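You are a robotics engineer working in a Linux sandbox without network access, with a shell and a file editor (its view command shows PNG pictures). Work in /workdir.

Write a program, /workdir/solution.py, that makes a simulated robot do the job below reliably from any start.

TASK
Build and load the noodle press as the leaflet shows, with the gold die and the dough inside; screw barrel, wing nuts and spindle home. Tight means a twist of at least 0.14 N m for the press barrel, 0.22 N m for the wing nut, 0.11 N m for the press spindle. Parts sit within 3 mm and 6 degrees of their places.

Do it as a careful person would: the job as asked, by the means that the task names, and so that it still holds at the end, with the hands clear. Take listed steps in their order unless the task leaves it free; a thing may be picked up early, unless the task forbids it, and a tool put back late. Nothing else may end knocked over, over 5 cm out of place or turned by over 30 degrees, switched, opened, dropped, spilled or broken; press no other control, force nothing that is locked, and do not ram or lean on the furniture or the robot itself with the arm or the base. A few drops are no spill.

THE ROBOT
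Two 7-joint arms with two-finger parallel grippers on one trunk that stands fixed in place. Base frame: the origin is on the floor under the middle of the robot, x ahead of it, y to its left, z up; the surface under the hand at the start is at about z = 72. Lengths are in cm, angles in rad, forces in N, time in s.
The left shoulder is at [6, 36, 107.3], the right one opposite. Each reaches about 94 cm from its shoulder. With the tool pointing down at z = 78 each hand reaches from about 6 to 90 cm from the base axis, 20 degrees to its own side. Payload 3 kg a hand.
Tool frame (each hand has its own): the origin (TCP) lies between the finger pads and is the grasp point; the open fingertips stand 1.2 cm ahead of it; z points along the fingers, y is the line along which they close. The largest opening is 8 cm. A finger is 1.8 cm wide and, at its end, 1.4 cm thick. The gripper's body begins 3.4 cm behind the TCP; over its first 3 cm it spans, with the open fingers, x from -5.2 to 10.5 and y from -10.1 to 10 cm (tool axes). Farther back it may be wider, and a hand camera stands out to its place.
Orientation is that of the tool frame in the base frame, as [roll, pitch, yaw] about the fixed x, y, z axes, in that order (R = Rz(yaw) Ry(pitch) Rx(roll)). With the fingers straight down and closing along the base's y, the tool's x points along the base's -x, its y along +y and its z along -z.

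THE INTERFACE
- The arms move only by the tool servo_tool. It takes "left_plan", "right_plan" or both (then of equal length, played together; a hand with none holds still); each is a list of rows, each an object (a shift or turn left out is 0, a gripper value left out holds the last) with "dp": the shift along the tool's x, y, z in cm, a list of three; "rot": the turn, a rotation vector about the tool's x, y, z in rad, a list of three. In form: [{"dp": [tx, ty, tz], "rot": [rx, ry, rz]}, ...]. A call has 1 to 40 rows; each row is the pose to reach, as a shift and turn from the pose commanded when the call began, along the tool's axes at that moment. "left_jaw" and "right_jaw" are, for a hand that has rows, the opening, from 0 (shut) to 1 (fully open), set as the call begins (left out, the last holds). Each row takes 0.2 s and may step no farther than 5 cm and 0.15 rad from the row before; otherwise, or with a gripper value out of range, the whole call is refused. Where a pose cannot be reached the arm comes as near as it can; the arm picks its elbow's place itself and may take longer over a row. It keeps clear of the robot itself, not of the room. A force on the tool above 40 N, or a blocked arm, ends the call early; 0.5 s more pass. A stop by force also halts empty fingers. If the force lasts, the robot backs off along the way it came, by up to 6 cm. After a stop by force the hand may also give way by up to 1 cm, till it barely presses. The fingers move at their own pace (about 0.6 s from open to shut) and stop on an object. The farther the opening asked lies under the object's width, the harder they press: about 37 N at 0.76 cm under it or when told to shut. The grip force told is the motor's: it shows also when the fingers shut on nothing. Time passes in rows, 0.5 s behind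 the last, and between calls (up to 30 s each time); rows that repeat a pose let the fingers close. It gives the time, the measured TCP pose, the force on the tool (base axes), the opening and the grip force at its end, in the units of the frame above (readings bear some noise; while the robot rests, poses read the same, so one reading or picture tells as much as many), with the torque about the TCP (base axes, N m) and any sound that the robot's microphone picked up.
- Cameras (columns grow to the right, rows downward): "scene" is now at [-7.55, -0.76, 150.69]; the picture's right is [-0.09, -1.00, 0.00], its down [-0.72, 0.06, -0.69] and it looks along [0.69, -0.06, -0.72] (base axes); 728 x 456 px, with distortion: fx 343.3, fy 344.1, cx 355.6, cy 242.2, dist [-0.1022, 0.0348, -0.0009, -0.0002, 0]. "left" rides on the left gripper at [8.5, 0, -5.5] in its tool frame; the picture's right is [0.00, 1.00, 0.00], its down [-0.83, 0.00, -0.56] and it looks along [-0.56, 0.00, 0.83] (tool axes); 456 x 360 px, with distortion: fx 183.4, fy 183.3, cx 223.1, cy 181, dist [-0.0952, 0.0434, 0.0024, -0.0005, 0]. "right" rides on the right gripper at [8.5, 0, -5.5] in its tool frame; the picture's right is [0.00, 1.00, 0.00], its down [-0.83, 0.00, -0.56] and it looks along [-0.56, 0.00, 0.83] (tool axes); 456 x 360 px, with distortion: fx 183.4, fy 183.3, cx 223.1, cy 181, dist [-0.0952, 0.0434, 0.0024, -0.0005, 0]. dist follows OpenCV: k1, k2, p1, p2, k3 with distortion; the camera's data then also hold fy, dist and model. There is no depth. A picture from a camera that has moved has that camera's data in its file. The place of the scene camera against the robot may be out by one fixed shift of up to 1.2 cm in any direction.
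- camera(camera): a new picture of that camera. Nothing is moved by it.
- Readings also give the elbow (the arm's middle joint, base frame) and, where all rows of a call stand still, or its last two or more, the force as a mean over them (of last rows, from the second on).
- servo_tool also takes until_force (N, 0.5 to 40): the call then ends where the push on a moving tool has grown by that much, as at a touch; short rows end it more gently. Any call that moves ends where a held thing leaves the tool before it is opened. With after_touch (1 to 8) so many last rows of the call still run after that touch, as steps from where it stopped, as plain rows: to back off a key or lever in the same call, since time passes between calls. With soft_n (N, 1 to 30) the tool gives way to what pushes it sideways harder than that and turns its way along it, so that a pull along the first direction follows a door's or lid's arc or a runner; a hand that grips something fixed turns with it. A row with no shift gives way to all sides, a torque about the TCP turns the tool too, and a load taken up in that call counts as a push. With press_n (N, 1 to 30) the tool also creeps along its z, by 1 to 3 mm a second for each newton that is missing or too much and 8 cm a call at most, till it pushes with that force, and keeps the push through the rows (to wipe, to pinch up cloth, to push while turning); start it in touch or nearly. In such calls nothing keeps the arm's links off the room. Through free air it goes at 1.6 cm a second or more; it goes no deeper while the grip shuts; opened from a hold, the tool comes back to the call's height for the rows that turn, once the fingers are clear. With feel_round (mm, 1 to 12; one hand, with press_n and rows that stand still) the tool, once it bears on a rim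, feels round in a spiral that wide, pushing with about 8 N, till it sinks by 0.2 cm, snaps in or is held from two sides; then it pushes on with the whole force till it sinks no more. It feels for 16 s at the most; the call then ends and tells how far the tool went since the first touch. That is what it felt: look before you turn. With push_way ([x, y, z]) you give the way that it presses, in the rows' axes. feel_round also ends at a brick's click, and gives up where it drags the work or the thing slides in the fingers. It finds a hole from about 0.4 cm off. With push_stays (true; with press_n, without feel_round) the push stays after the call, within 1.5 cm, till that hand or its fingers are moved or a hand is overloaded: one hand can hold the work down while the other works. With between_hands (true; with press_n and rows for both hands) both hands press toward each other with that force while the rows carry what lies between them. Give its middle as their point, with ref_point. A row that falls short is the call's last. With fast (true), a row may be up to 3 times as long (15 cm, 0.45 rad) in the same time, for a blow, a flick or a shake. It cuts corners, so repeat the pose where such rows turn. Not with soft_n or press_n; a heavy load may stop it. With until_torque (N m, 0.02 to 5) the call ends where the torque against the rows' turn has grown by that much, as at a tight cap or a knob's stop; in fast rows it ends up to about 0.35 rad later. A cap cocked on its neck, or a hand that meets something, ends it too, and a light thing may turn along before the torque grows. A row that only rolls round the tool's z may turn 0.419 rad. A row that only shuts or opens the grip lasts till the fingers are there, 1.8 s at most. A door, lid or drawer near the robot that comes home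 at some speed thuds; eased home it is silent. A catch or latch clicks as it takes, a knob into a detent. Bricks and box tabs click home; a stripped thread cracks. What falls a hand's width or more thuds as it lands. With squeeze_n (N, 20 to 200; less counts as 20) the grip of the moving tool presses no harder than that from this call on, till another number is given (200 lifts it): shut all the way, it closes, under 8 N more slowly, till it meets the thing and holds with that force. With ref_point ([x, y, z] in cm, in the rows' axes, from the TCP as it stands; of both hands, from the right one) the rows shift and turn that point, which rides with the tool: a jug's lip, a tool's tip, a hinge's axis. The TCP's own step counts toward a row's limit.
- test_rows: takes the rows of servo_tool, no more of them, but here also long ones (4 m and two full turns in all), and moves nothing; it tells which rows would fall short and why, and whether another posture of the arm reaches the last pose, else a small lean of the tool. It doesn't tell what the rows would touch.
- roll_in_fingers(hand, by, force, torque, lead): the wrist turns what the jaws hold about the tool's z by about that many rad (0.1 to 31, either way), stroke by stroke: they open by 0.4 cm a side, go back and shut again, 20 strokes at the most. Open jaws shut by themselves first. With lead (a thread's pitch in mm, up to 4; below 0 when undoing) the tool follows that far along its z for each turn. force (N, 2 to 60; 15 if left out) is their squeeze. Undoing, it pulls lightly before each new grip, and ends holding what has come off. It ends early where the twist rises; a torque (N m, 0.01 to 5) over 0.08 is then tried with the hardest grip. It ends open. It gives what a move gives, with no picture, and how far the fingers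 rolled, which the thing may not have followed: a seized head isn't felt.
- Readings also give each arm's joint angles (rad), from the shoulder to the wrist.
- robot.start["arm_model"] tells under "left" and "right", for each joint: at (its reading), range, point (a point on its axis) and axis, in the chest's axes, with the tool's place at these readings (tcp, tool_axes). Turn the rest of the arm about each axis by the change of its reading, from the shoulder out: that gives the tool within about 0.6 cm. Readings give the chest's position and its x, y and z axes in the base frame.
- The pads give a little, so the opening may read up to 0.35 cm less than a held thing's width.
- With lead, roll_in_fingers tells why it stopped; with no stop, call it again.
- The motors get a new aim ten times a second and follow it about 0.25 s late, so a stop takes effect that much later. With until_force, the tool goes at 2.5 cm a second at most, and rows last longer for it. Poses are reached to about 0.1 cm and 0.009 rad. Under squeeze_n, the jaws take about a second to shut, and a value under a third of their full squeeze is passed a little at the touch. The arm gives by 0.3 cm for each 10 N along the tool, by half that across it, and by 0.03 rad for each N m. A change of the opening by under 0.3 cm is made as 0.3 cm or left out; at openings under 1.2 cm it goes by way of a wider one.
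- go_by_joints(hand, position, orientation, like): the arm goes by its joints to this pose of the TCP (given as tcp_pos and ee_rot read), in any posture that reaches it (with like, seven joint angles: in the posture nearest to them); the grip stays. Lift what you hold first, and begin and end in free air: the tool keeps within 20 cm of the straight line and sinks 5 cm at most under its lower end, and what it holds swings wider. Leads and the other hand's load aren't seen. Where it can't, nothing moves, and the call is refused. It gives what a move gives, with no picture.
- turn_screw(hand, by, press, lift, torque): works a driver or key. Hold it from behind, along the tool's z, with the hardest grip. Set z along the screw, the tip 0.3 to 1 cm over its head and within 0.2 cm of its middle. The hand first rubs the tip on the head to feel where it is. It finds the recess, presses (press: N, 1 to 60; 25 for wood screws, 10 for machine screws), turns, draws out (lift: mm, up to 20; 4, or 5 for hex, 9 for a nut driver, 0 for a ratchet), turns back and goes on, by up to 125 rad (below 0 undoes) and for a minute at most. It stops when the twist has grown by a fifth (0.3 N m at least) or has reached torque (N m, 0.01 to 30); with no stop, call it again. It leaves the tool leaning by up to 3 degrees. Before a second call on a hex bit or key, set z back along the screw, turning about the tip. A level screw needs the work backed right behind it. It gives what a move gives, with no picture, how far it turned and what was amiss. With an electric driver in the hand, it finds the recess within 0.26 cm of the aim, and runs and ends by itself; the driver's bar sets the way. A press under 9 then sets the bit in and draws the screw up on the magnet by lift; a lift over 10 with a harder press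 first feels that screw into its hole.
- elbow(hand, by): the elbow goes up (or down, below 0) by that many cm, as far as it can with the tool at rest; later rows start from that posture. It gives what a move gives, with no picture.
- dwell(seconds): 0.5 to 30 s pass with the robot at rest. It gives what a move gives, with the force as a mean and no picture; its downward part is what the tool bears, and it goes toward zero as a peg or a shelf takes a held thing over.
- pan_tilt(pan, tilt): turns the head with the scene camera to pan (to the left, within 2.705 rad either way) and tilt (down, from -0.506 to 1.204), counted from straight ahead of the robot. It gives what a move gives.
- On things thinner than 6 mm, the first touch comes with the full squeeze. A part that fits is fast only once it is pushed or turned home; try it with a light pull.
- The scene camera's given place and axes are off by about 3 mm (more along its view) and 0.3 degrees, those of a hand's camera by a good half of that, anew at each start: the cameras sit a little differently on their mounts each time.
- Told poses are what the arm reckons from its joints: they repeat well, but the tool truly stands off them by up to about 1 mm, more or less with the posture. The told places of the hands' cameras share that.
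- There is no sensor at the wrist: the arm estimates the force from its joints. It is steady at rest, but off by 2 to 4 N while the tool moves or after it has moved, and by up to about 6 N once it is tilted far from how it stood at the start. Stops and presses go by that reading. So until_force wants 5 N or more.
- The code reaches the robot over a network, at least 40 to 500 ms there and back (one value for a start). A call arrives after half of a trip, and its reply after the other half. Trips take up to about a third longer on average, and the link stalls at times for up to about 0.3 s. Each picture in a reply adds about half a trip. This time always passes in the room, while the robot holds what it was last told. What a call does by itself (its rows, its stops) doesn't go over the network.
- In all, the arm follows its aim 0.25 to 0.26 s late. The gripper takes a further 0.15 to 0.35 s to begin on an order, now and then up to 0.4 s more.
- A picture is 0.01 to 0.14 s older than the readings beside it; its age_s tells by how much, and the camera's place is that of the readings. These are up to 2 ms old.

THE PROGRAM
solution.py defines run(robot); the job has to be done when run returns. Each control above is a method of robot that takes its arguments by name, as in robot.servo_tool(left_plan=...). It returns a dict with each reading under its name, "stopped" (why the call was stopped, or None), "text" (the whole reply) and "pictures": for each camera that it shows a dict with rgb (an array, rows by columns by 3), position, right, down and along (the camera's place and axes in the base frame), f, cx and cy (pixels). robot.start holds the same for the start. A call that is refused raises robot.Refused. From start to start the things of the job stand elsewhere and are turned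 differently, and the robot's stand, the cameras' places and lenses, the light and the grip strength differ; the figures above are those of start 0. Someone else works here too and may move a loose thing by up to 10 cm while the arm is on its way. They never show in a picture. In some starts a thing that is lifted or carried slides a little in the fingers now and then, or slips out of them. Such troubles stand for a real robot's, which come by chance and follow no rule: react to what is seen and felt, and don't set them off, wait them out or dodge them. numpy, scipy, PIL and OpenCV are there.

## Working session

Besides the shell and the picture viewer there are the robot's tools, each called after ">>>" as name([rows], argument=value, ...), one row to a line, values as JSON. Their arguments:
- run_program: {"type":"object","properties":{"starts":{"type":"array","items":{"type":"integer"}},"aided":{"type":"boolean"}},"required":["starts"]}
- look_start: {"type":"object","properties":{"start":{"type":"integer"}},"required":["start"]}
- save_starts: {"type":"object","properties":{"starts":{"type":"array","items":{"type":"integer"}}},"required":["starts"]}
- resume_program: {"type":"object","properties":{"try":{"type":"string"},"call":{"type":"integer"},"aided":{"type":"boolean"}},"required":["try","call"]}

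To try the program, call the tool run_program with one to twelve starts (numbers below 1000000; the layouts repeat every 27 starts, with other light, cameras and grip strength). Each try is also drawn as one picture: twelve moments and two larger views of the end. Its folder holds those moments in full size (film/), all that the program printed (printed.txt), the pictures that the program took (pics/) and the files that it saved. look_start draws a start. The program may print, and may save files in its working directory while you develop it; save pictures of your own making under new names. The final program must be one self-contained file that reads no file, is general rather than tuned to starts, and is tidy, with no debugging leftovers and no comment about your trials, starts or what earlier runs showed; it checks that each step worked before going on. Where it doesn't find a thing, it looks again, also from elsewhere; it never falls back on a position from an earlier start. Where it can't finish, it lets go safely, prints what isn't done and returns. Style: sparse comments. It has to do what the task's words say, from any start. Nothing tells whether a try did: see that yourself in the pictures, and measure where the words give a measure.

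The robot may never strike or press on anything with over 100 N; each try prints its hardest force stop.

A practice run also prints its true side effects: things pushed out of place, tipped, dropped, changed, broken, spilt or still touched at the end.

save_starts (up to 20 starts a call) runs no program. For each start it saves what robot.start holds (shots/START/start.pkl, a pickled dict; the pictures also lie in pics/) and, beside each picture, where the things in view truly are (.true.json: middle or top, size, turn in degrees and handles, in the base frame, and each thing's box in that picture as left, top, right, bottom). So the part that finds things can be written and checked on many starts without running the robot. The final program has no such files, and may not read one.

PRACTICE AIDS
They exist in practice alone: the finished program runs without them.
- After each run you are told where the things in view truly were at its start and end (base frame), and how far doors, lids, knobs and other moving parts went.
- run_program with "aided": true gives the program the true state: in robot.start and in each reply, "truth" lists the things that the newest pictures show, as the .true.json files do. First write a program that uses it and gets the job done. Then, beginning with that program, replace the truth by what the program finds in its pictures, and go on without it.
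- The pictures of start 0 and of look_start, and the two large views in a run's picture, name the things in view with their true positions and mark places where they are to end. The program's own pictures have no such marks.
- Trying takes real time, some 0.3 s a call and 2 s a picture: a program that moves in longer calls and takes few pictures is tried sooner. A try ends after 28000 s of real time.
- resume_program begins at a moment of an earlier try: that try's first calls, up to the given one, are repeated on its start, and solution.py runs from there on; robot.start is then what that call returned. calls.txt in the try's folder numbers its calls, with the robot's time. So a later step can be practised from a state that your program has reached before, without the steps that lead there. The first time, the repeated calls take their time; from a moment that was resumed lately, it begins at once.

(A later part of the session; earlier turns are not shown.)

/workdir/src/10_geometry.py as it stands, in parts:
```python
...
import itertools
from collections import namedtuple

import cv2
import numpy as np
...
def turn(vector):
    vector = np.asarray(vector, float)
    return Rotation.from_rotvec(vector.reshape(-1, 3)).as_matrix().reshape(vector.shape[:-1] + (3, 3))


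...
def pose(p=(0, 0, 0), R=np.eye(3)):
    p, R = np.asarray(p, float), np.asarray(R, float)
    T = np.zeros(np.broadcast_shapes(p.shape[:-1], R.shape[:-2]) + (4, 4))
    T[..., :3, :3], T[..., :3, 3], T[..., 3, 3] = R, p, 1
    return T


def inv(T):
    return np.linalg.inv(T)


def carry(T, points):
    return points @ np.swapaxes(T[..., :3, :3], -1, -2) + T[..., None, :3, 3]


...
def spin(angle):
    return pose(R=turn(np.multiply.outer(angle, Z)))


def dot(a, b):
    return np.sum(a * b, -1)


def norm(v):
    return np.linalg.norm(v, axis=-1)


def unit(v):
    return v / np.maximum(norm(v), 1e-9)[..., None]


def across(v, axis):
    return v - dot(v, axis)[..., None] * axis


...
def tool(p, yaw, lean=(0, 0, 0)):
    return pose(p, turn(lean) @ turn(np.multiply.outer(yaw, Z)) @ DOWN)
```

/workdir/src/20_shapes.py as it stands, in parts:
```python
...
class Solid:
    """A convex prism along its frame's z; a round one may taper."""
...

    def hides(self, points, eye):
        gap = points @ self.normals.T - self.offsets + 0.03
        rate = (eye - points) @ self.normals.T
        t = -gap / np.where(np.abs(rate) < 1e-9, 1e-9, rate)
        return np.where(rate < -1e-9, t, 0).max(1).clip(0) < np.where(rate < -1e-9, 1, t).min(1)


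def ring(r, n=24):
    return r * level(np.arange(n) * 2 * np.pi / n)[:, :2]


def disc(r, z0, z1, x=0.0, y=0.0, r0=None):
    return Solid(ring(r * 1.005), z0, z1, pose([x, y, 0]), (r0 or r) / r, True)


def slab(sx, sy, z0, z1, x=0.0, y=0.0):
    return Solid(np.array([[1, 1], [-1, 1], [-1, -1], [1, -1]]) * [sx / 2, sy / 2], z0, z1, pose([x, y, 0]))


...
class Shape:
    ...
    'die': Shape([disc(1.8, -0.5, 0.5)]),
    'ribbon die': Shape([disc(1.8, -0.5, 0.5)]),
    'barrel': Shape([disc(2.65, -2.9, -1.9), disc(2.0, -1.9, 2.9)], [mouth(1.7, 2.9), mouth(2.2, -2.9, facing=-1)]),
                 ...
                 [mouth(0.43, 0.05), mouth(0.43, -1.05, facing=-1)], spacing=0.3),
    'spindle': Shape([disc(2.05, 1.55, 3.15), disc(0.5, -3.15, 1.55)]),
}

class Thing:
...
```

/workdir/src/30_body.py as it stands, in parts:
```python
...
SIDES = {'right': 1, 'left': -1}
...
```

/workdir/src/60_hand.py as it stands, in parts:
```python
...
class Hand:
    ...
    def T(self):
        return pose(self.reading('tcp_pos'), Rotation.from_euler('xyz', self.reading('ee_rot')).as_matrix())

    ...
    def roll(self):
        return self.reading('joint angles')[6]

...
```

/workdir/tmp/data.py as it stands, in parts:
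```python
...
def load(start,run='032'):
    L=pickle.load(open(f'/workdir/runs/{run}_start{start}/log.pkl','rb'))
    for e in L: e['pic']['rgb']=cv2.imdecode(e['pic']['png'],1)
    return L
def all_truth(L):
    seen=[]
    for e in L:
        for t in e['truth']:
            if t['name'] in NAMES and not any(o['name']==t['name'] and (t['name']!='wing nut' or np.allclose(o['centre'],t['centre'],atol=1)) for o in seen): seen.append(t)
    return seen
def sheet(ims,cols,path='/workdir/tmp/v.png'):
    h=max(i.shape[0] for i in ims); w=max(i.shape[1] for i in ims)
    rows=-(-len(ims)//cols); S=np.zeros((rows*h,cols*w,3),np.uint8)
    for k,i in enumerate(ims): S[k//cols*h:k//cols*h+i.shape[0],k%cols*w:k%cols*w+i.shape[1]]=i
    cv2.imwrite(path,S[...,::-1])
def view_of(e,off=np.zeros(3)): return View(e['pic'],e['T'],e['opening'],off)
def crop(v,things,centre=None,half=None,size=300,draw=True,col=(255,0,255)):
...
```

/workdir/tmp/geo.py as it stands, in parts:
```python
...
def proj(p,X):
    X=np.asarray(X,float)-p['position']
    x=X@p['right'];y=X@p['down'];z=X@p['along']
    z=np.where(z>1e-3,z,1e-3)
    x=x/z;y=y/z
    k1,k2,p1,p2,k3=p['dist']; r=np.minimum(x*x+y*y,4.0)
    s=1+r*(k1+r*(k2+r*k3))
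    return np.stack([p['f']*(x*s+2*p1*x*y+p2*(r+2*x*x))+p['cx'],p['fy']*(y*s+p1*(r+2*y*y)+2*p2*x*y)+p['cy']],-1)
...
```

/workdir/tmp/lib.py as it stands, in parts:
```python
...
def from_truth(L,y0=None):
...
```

View /workdir/tmp/v.png

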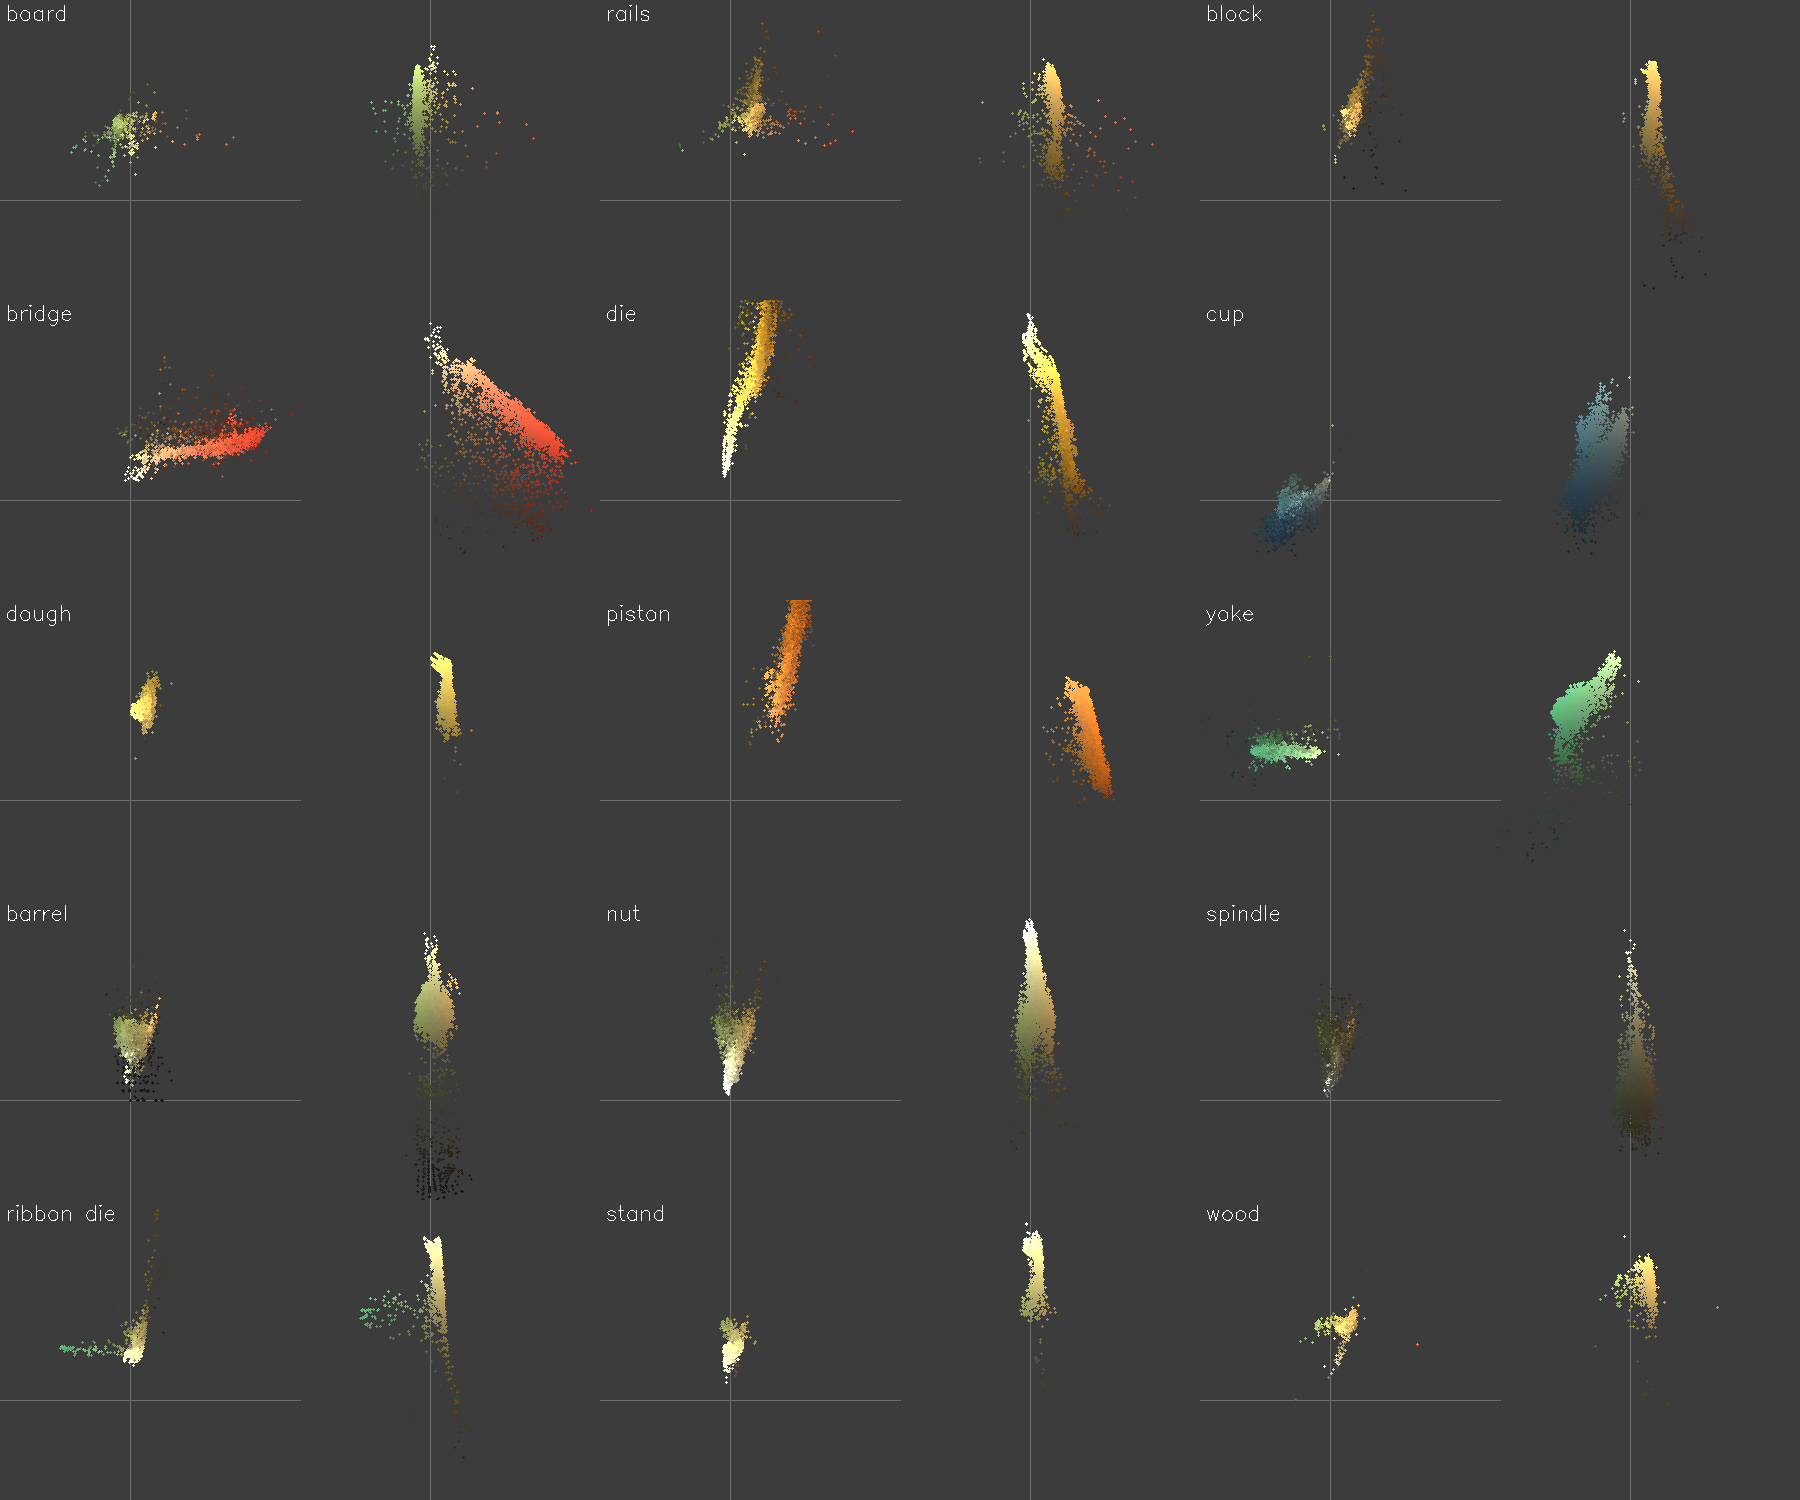

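```bash
cd /workdir; cat > src/50_view.py <<'E'
# ---------------------------------------------------------------- pictures

# log(R/G), log(G/B) and log brightness, and their spreads, once the board has been scaled to BOARD_RGB
BOARD_RGB = np.array([140, 160, 80])
TINTS = {
    'green': (-0.13, 0.62, 4.8, 0.03, 0.05, 0.35), 'wood': (0.21, 0.67, 4.85, 0.035, 0.055, 0.35),
    'pale': (0.08, 0.43, 5.15, 0.04, 0.06, 0.22), 'steel': (0.04, 0.47, 4.7, 0.09, 0.15, 0.5),
    'black': (0.05, 0.3, 3.5, 0.1, 0.18, 0.35), 'red': (1.0, 0.45, 4.4, 0.33, 0.13, 0.4),
    'gold': (0.3, 1.2, 4.5, 0.11, 0.27, 0.45), 'blue': (-0.32, -0.06, 4.05, 0.17, 0.13, 0.35),
    'yellow': (0.16, 0.79, 5.0, 0.04, 0.06, 0.22), 'orange': (0.6, 1.25, 4.3, 0.09, 0.3, 0.3),
    'teal': (-0.58, 0.42, 4.6, 0.16, 0.06, 0.25)}
METAL = ('steel', 'pale', 'black')
LOOKS = {'board': ('green',), 'stand': ('pale',), 'bridge': ('red',), 'yoke': ('teal',), 'cup': ('blue',),
         'piston': ('orange',), 'die': ('gold',), 'spindle': ('black',), 'ribbon die': ('pale',), 'barrel': METAL,
         'dough': ('yellow',), 'nut': METAL}
TONES = np.array([[0.33, 1, 0], [0.33, -1, 0.8], [0.33, 0, -0.8]], np.float32)
FAINT_EDGE = 3.5


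def lookup(image, uv):
    flat = uv.astype(np.float32).reshape(len(uv), -1, 2)
    return cv2.remap(image, flat, None, cv2.INTER_LINEAR).reshape(*uv.shape[:-1], -1)


class Lens:
    """What has been learnt about a hand's camera: how it sits off its told place, and its colour gains."""

    def __init__(self):
        self.offset, self.gain = np.zeros(3), np.ones(3)


class View:
    def __init__(self, picture, tool_pose, opening, lens):
        self.picture, self.tool, self.lens = picture, tool_pose, lens
        self.axes = np.array([picture['right'], picture['down'], picture['along']], float)
        self.size = np.array(picture['rgb'].shape[1::-1])
        sides = [tool_pose @ spin(a) @ pose([0, opening / 2, 0]) for a in (0, np.pi)]
        self.pads = [Thing('pad', T) for T in sides]
        self.gripper = [Thing('finger', T) for T in sides] + [Thing('palm', tool_pose)]

    @property
    def eye(self):
        return self.picture['position'] + self.tool[:3, :3] @ self.lens.offset

    def smoothed(self, sigma):
        return cv2.GaussianBlur((self.picture['rgb'] * self.lens.gain).astype(np.float32), (0, 0), sigma)

    @cached_property
    def slopes(self):
        tones = self.smoothed(0.7) @ TONES
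        return [cv2.Sobel(tones, cv2.CV_32F, dx, 1 - dx, scale=1 / 8) for dx in (1, 0)]

    @cached_property
    def grain(self):
        """The edges' direction as a doubled angle, weighted by how plain they are."""
        gx, gy = self.slopes
        xx, yy, xy = dot(gx, gx), dot(gy, gy), dot(gx, gy)
        return cv2.GaussianBlur(np.dstack([xx - yy, 2 * xy]) / (xx + yy + FAINT_EDGE ** 2)[..., None], (0, 0), 0.8)

    @cached_property
    def tints(self):
        r, g, b = np.moveaxis(np.log(self.smoothed(0.7) + 12), -1, 0)
        features = np.dstack([r - g, g - b, (r + g + b) / 3])
        odds = {name: (1 + dot(*[(features - np.float32(t[:3])) / np.float32(t[3:])] * 2) / 8) ** -5.5 / np.float32(np.prod(t[3:]))
                for name, t in TINTS.items()}
        total = sum(odds.values()) + 1e-3
        return {name: (odd / total).astype(np.float16) for name, odd in odds.items()}

    def likeness(self, kind):
        return sum(self.tints[name].astype(np.float32) for name in LOOKS[kind])

    def project(self, points):
        local = (points - self.eye) @ self.axes.T
        depth = np.maximum(local[..., 2], 0.5)
        x, y = np.clip(local[..., 0] / depth, -3, 3), np.clip(local[..., 1] / depth, -3, 3)
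        r2 = np.minimum(x * x + y * y, 4)
        k1, k2, p1, p2, k3 = self.picture['dist']
        radial = 1 + r2 * (k1 + r2 * (k2 + r2 * k3))
        u = (x * radial + 2 * p1 * x * y + p2 * (r2 + 2 * x * x)) * self.picture['f'] + self.picture['cx']
        v = (y * radial + 2 * p2 * x * y + p1 * (r2 + 2 * y * y)) * self.picture['fy'] + self.picture['cy']
        return np.stack([u, v], -1)

    def sees(self, points, things):
        uv = self.project(points)
        seen = ((uv > 4) & (uv < self.size - 5)).all(1) & ((points - self.eye) @ self.axes[2] > 2)
        rays = unit(points - self.eye)
        for thing in things:
            near = np.flatnonzero(seen & (norm(across(thing.p - self.eye, rays)) < thing.shape.radius + 0.2))
            if len(near) and thing.kind != 'board':
                local = carry(inv(thing.T), np.vstack([self.eye, points[near]]))
                for solid in thing.shape.solids:
                    seen[near] &= ~solid.hides(local[1:], local[0], 0.1)
        return seen

    def outline(self, thing):
        """Indexes of the thing's edge points that would show as edges."""
        shape, eye = thing.shape, carry(inv(thing.T), self.eye[None])[0]
        rays = eye - shape.points
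        front1, front2 = dot(shape.faces1, rays) > 0, dot(shape.faces2, rays) > 0
        index = np.flatnonzero((front1 != front2) | shape.sharp & front1)
        for solid in shape.solids:
            index = index[~solid.hides(shape.points[index], eye, -0.03)]
        return index

    def edges(self, thing, index):
        """The pixels of edge points, the edges' normals there and how much each counts."""
        points = carry(thing.T, thing.shape.points[index])
        uv = self.project(points)
        along = (self.project(points + 0.02 * thing.shape.tangents[index] @ thing.T[:3, :3].T) - uv) / 0.02
        return points, uv, unit(along[:, ::-1] * [-1, 1]), np.minimum(norm(along) * thing.shape.lengths[index] / 4, 1.5)

    def crossings(self, uv, normals, reach):
        """Offsets and strengths of the picture's edges along each normal."""
        steps = np.arange(-reach, reach + 1.0)
        gx, gy = (lookup(slope, uv[:, None] + steps[:, None] * normals[:, None]) for slope in self.slopes)
        nx, ny = normals.T[..., None, None]
        rise, skew = norm(gx * nx + gy * ny), norm(gy * nx - gx * ny)
        before, here, after = rise[:, :-2], rise[:, 1:-1], rise[:, 2:]
        peak = (here > before) & (here >= after)
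        offsets = steps[1:-1] + 0.5 * (before - after) / np.minimum(before - 2 * here + after, -1e-6) * peak
        return offsets, peak * here ** 2 / (here ** 2 + 4 * skew[:, 1:-1] ** 2 + FAINT_EDGE ** 2)

    def uncovered(self, things):
        """A mask of the pixels that the known things and the gripper leave unexplained."""
        mask = np.ones(self.size[::-1], np.uint8)
        for thing in [*things, *self.gripper]:
            for solid in thing.shape.solids if thing.kind != 'board' else ():
                corners = carry(thing.T, solid.corners)
                corners = np.vstack([corners, (corners + np.roll(corners, 1, 0)) / 2])
                corners = corners[(corners - self.eye) @ self.axes[2] > 1]
                if len(corners) > 2:
                    cv2.fillConvexPoly(mask, cv2.convexHull(self.project(corners).round().astype(np.int32)), 0)
        return cv2.erode(mask, np.ones((3, 3), np.uint8)).astype(np.float32)


def moved(T, step):
    return pose(T[:3, 3] + step[..., :3], turn(step[..., 3:]) @ T[:3, :3])


def fit(thing, views, world, slack, spreads=(0.3, 0.15, 0.06, 0.0), basis=np.eye(3), grippers=True):
    """Draws the thing's edges onto those of the pictures. slack: how far it may be off, along and about the basis.

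    Returns the fitted thing, the share of its outline that is borne out and how much of it was in sight.
    """
    frame = np.kron(np.eye(2), basis) * slack
    start, total, share, sight = thing.T, np.zeros(6), 0.0, 0.0
    for spread in spreads:
        thing = Thing(thing.kind, moved(start, frame @ total))
        nudged = moved(start, (total + 1e-3 * np.eye(6)) @ frame.T)
        sets = []
        for view in views:
            index = view.outline(thing)
            index = index[view.sees(carry(thing.T, thing.shape.points[index]), [*world, *view.gripper * grippers])]
            if len(index) > 3:
                points, uv, normals, weights = view.edges(thing, index)
                rates = dot(view.project(carry(nudged, thing.shape.points[index])) - uv, normals).T / 1e-3
                sigma = 0.8 + spread * view.picture['f'] / norm(points - view.eye).mean()
                sets.append((rates, weights, sigma, *view.crossings(uv, normals, int(2.5 * sigma) + 2)))
        step = np.zeros(6)
        for _ in range(5):
            normal, pull, borne, sight = np.eye(6), -total, 0.0, 0.0
            for rates, weights, sigma, offsets, strengths in sets:
                odds = strengths * np.exp(-0.5 * ((offsets - (rates @ step)[:, None]) / sigma) ** 2)
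                trust = weights / (odds.sum(1) + 0.25) / (2 * sigma ** 2)
                normal += rates.T @ (rates * (trust * odds.sum(1))[:, None])
                pull = pull + rates.T @ (trust * dot(odds, offsets))
                borne, sight = borne + weights @ odds.max(1), sight + weights.sum()
            step, share = np.linalg.solve(normal, pull), borne / max(sight, 1e-6)
        total = total + step
    return Thing(thing.kind, moved(start, frame @ total)), share, sight


E
python3 - <<'E'
import re
p='/workdir/src/10_geometry.py'; s=open(p).read()
s=s.replace("from collections import namedtuple\n","from collections import namedtuple\nfrom functools import cached_property\n"); open(p,'w').write(s)
p='/workdir/src/20_shapes.py'; s=open(p).read()
s=s.replace("""    def hides(self, points, eye):
        gap = points @ self.normals.T - self.offsets + 0.03""","""    def hides(self, points, eye, grown):
        gap = points @ self.normals.T - self.offsets - grown""")
s=s.replace("""    'spindle': Shape([disc(2.05, 1.55, 3.15), disc(0.5, -3.15, 1.55)]),
""","""    'spindle': Shape([Solid(ring(2.15, 6)[:, ::-1] * [-1, 1], 1.55, 3.15), disc(0.5, -3.15, 1.55)]),
    'pad': Shape([slab(1.7, 0.95, -0.65, 1.05, 0, 0.58)], spacing=0.2),
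    'finger': Shape([slab(1.8, 1.45, -0.7, 1.15, 0, 0.72),
                     Solid([(0.9, -0.4), (2.4, -2.0), (2.2, -2.6), (2.6, -4), (5, -4), (3.4, -1.7), (1.5, 0.1)][::-1], -0.95, 0.95,
                           pose(R=np.array([Y, Z, X]).T))]),
    'palm': Shape([slab(4.4, 20, -8, -3.4)], spacing=5),
""")
open(p,'w').write(s)
p='/workdir/tmp/data.py'; s=open(p).read()
s=s[:s.index('def view_of')]+'''
def views_of(L):
    lens={h:Lens() for h in SIDES}
    V=[View(e['pic'],e['T'],e['opening'],lens[e['hand']]) for e in L]
    for h in SIDES:
        px=np.vstack([v.picture['rgb'].reshape(-1,3)[::7].astype(float) for v in V[:8] if v.lens is lens[h]])
        g=px[(px[:,1]>px[:,0])&(px[:,1]<1.3*px[:,0])&(px[:,1]>1.4*px[:,2])]
        lens[h].gain=BOARD_RGB/np.median(g,0)
    return V,lens
def crop(v,things,centre=None,half=None,size=300,draw=True,col=(255,0,255),world=None):
    t=things[0]
    c=v.project((t.p if centre is None else centre)[None])[0]
    if half is None: half=np.abs(v.project(carry(t.T,t.shape.corners))-c).max()*1.25+3
    k=size/2/half
    M=np.array([[-k,0,size/2+k*c[0]],[0,-k,size/2+k*c[1]]])
    im=cv2.warpAffine(v.picture['rgb'],M,(size,size),flags=cv2.INTER_CUBIC)
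    if draw:
      for t in things:
        i=v.outline(t); P=carry(t.T,t.shape.points[i])
        if world is not None: P=P[v.sees(P,[w for w in world if w is not t]+v.gripper)]
        uv=v.project(P)@M[:,:2].T+M[:,2]
        for q in uv: cv2.circle(im,(int(q[0]*16),int(q[1]*16)),14,col,-1,cv2.LINE_AA,4)
    return im
'''
open(p,'w').write(s)
E
cat > tmp/t.py <<'E'
exec(open('/workdir/tmp/data.py').read())
import time
# camera offsets from the stand, whose place is known exactly
off={}
for s in range(27,39):
    L=load(s); W=from_truth(all_truth(L)); V,lens=views_of(L); st=[t for t in W if t.kind=='stand'][0]; O=[t for t in W if t is not st]
    out=[]
    for h in SIDES:
        t0=time.time(); ds=[]
        for v in V[:8]:
            if v.lens is lens[h]:
                f,sh,si=fit(st,[v],O,[.5,.5,.5,1e-4,1e-4,1e-4])
                if si>100: ds.append(v.tool[:3,:3].T@(st.p-f.p))
        pd=[]
        for v in V[:8]:
            if v.lens is lens[h]:
                pd.append([ (fit(p,[v],[],[.3,.3,.3,1e-4,1e-4,1e-4],grippers=False)[0].p-p.p)@v.tool[:3,:3] for p in v.pads])
        off[s,h]=np.mean(ds,0)
        out.append('%s %s sd %s pad %s'%(h,np.mean(ds,0).round(2),np.std(ds,0).round(2),(-np.median(pd,0).mean(0)).round(2)))
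    print(s,' | '.join(out))
pickle.dump(off,open('/tmp/off.pkl','wb'))
L=load(32); V,lens=views_of(L)
for h in SIDES: lens[h].offset=off[32,h]
ims=[]
for i in (6,11,15):
    v=V[i]; ims.append(crop(v,v.pads,centre=v.tool[:3,3],half=110,size=600)); 
for i in (6,11,15):
    v=V[i]; m=v.uncovered([]); im=(v.picture['rgb']*(0.5+0.5*m[...,None])).astype(np.uint8)[::-1,::-1]; ims.append(cv2.resize(im,(600,474)))
sheet(ims,3)
E
time python3 tmp/t.py
```

```text
27 right [ 0.27 -0.13 -0.04] sd [0.04 0.06 0.03] pad [ 0.32  0.04 -0.1 ] | left [-0.08  0.3  -0.21] sd [0.06 0.05 0.04] pad [ 0.    0.12 -0.38]
28 right [ 0.02 -0.16 -0.14] sd [0.04 0.05 0.05] pad [-0.13 -0.03 -0.29] | left [-0.05  0.27  0.15] sd [0.07 0.1  0.09] pad [ 0.2   0.14 -0.05]
29 right [ 0.06 -0.06 -0.39] sd [0.06 0.03 0.05] pad [ 0.12  0.05 -0.5 ] | left [-0.13  0.33  0.01] sd [0.05 0.05 0.11] pad [-0.    0.18 -0.1 ]
30 right [-0.03 -0.1  -0.05] sd [0.07 0.05 0.05] pad [ 0.03 -0.02 -0.22] | left [0.09 0.19 0.18] sd [0.06 0.1  0.11] pad [0.14 0.07 0.01]
31 right [-0.05  0.06 -0.12] sd [0.01 0.01 0.06] pad [ 0.08  0.03 -0.2 ] | left [-0.03  0.12 -0.13] sd [0.06 0.07 0.07] pad [ 0.06 -0.04 -0.41]
32 right [ 0.22 -0.19  0.01] sd [0.03 0.09 0.11] pad [ 0.12 -0.1  -0.21] | left [-0.05  0.06 -0.01] sd [0.05 0.04 0.05] pad [ 0.18  0.   -0.15]
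33 right [-0.2  -0.09 -0.01] sd [0.03 0.03 0.06] pad [-0.03  0.05 -0.14] | left [-0.19  0.16  0.19] sd [0.16 0.16 0.11] pad [-0.17 -0.05  0.14]
34 right [-0.19 -0.19  0.38] sd [0.04 0.02 0.13] pad [-0.11 -0.06  0.06] | left [-0.05  0.   -0.31] sd [0.02 0.01 0.03] pad [ 0.09 -0.06 -0.38]
35 right [ 0.28 -0.27 -0.42] sd [0.03 0.05 0.05] pad [ 0.18 -0.09 -0.38] | left [0.28 0.05 0.19] sd [0.12 0.1  0.09] pad [ 0.22 -0.06  0.12]
36 right [-0.16 -0.19 -0.32] sd [0.06 0.11 0.06] pad [-0.07 -0.05 -0.3 ] | left [-0.21  0.14 -0.13] sd [0.1  0.13 0.08] pad [-0.17  0.07 -0.15]
37 right [0.06 0.02 0.02] sd [0.04 0.07 0.06] pad [-0.02  0.04 -0.07] | left [ 0.03  0.01 -0.16] sd [0.1  0.11 0.08] pad [ 0.04 -0.09 -0.18]
38 right [-0.08 -0.13  0.  ] sd [0.12 0.11 0.12] pad [ 0.08 -0.08 -0.38] | left [-0.09  0.02 -0.04] sd [0.05 0.04 0.08] pad [-0.03 -0.09 -0.24]
real	0m7.682s
user	0m6.901s
sys	0m0.250s
```

View /workdir/tmp/v.png

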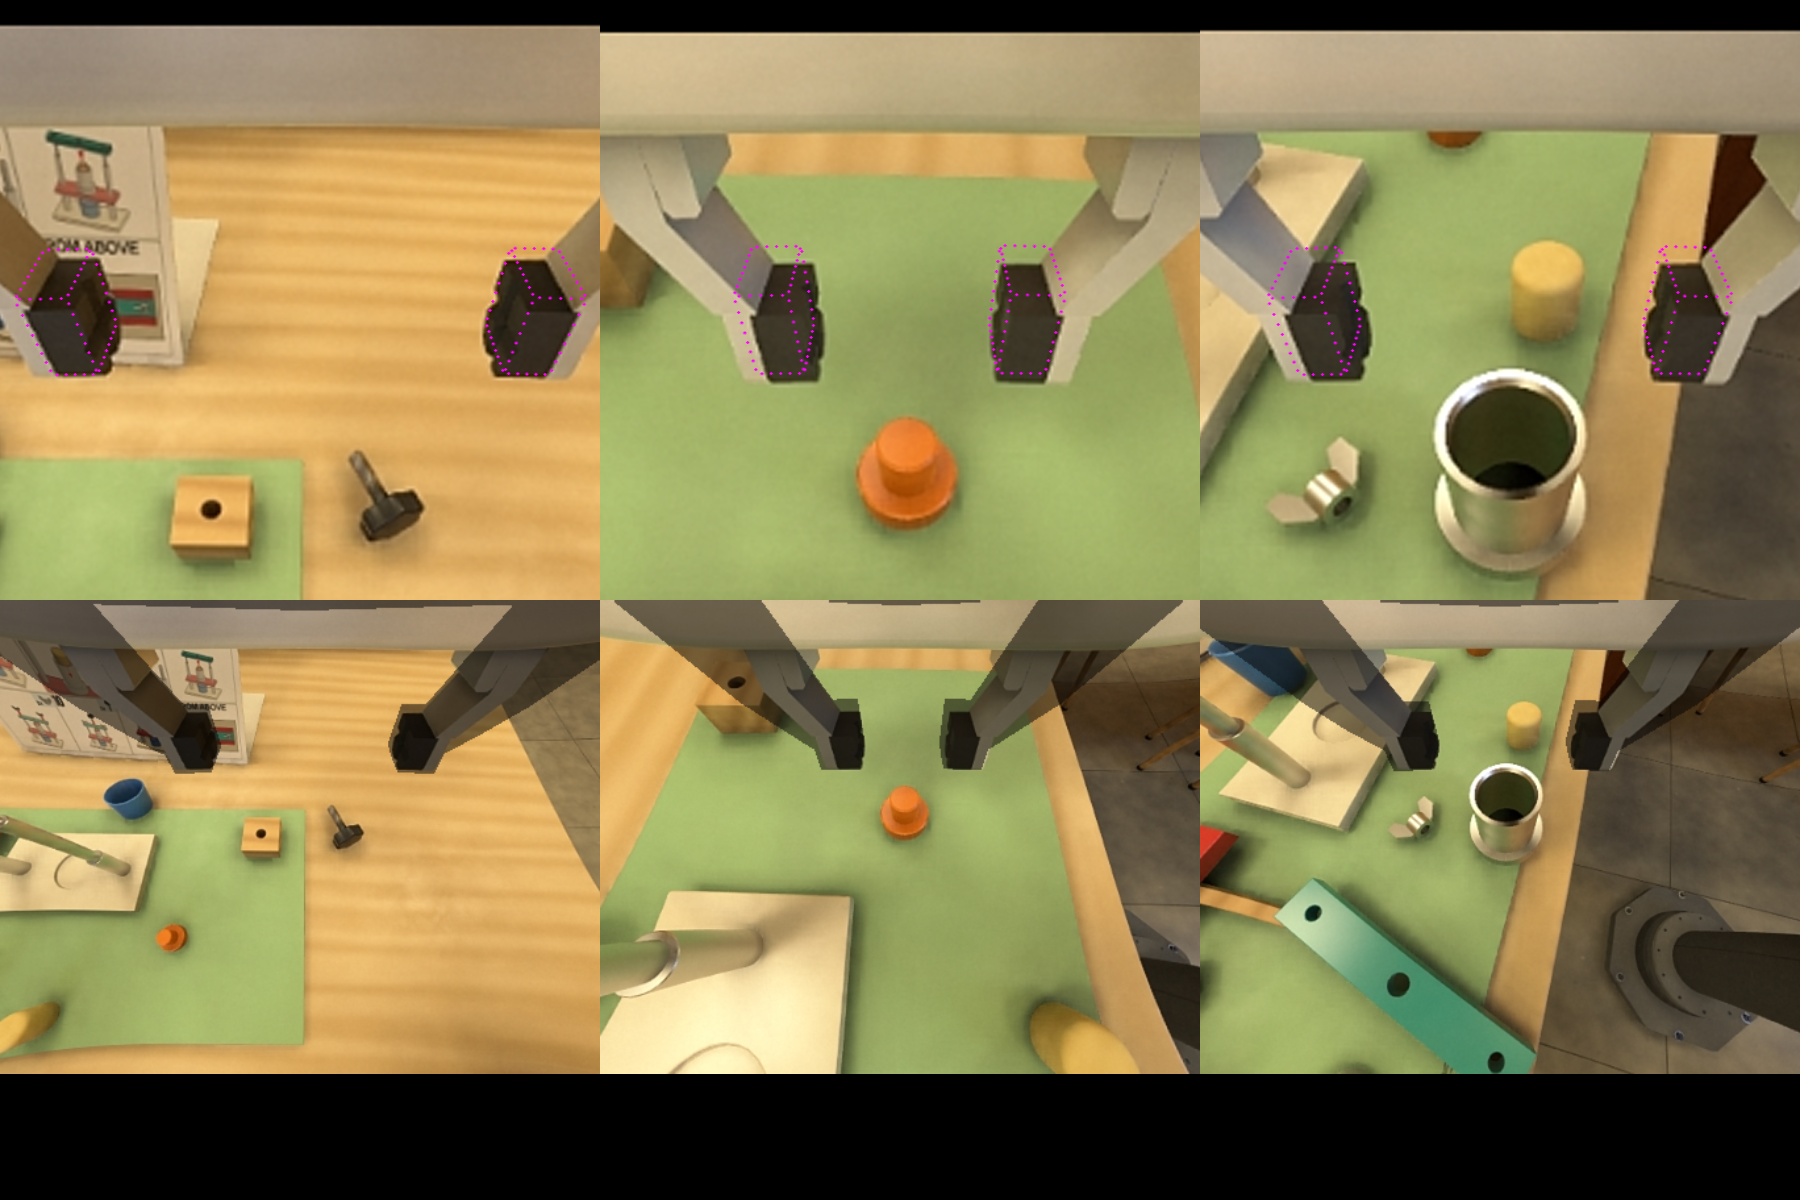

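```bash
cd /workdir; python3 - <<'E'
p='/workdir/src/20_shapes.py'; s=open(p).read()
s=s.replace("""    'palm': Shape([slab(4.4, 20, -8, -3.4)], spacing=5),
""","").replace("slab(1.7, 0.95, -0.65, 1.05, 0, 0.58)","slab(1.7, 0.95, -0.38, 1.12, 0, 0.56)").replace("slab(1.8, 1.45, -0.7, 1.15, 0, 0.72)","slab(1.8, 1.5, -0.45, 1.2, 0, 0.75)").replace("[(0.9, -0.4), (2.4, -2.0), (2.2, -2.6), (2.6, -4), (5, -4), (3.4, -1.7), (1.5, 0.1)][::-1]","[(1.5, 0.1), (0.9, -0.4), (2.1, -3.5), (3.7, -3.5), (3.0, -1.5)]")
open(p,'w').write(s)
p='/workdir/src/50_view.py'; s=open(p).read()
s=s.replace(" + [Thing('palm', tool_pose)]","")
s=s.replace("self.size = np.array(picture['rgb'].shape[1::-1])","self.size = np.array([picture['rgb'].shape[1], int(picture['cy'] + PALM_SLOPE * picture['fy'])])")
s=s.replace("mask = np.ones(self.size[::-1], np.uint8)","mask = np.ones(self.picture['rgb'].shape[:2], np.uint8)\n        mask[self.size[1]:] = 0")
s=s.replace("FAINT_EDGE = 3.5","FAINT_EDGE = 3.5\nPALM_SLOPE = 0.68")
open(p,'w').write(s)
E
cat > tmp/t.py <<'E'
exec(open('/workdir/tmp/data.py').read())
off=pickle.load(open('/tmp/off.pkl','rb'))
ims=[]
for kind in sys.argv[1].split(','):
  n=0
  for s in map(int,sys.argv[2].split(',')):
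    L=load(s); W=from_truth(all_truth(L)); V,lens=views_of(L)
    for h in SIDES: lens[h].offset=off[s,h]
    for e,v in zip(L,V):
        if e['tag'][0]==kind and e['tag'][2]==5:
            t=min([t for t in W if t.kind==kind],key=lambda t:norm(t.p-e['tag'][1])); O=[w for w in W if w is not t]
            cands=[t]+([Thing('nut',t.T@spin(-0.7))] if kind=='nut' else [])
            f,sh,si=max((fit(c,[v],O,[.3,.3,.1,.03,.03,.1]) for c in cands),key=lambda r:r[1])
            im=crop(v,[f],size=450,world=O); cv2.putText(im,'%.2f %s'%(sh,(f.p-t.p).round(2)),(3,20),0,.6,(255,255,255),2); ims.append(im); break
sheet(ims,4)
E
python3 tmp/t.py nut,spindle,barrel 29,32,35,38
```

```text
(no output)
```

View /workdir/tmp/v.png

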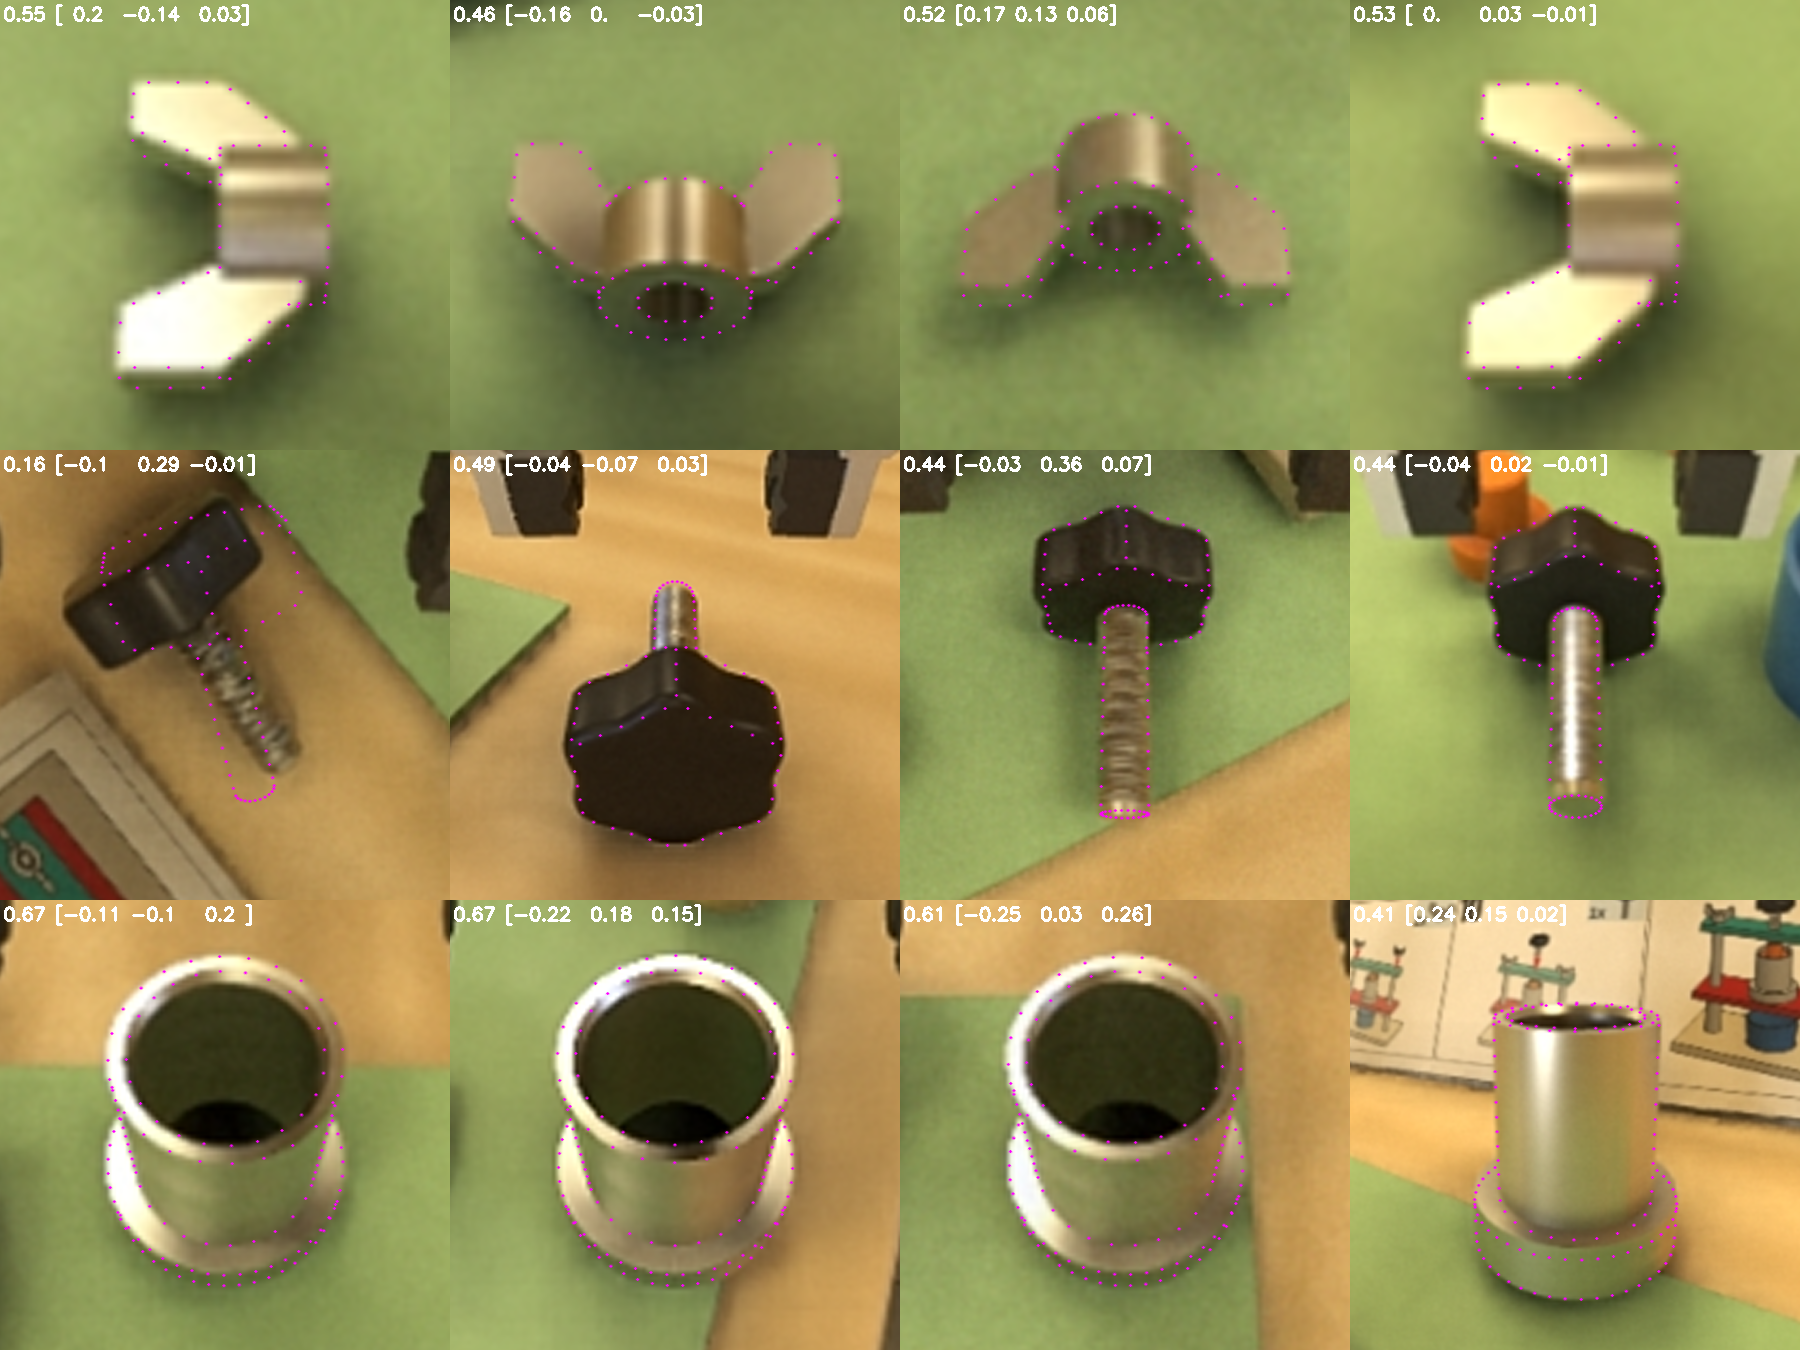

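```bash
cd /workdir; cat > tmp/t2.py <<'E'
exec(open('/workdir/tmp/data.py').read())
off=pickle.load(open('/tmp/off.pkl','rb'))
ims=[]
L=load(38); W=from_truth(all_truth(L)); V,lens=views_of(L)
for h in SIDES: lens[h].offset=off[38,h]
for kind,size in [(k,450) for k in('cup','dough','piston','ribbon die','bridge','yoke','stand','block')]:
    t=[t for t in W if t.kind==kind][0]; O=[w for w in W if w is not t]
    def sight(v):
        i=v.outline(t); ok=v.sees(carry(t.T,t.shape.points[i]),O+v.gripper); return v.edges(t,i[ok])[3].sum()*ok.mean()**3 if ok.sum()>3 else 0
    v=max(V,key=sight)
    f,sh,si=fit(t,[v],O,[.3,.3,.1,.01,.01,.03])
    im=crop(v,[f],size=size,world=O); cv2.putText(im,'%.2f %s'%(sh,(f.p-t.p).round(2)),(3,20),0,.6,(255,255,255),2); ims.append(im)
for s,kind in ((28,'die'),(32,'die'),(36,'rails'),(35,'stand')):
    L=load(s); W=from_truth(all_truth(L)); V,lens=views_of(L)
    for h in SIDES: lens[h].offset=off[s,h]
    t=[t for t in W if t.kind==kind][0]; O=[w for w in W if w is not t]
    v=max(V,key=sight)
    f,sh,si=fit(t,[v],O,[.3,.3,.1,.01,.01,.03])
    im=crop(v,[f],size=size,world=O); cv2.putText(im,'%.2f %s'%(sh,(f.p-t.p).round(2)),(3,20),0,.6,(255,255,255),2); ims.append(im)
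sheet(ims,4)
E
python3 tmp/t2.py
```

```text
(no output)
```

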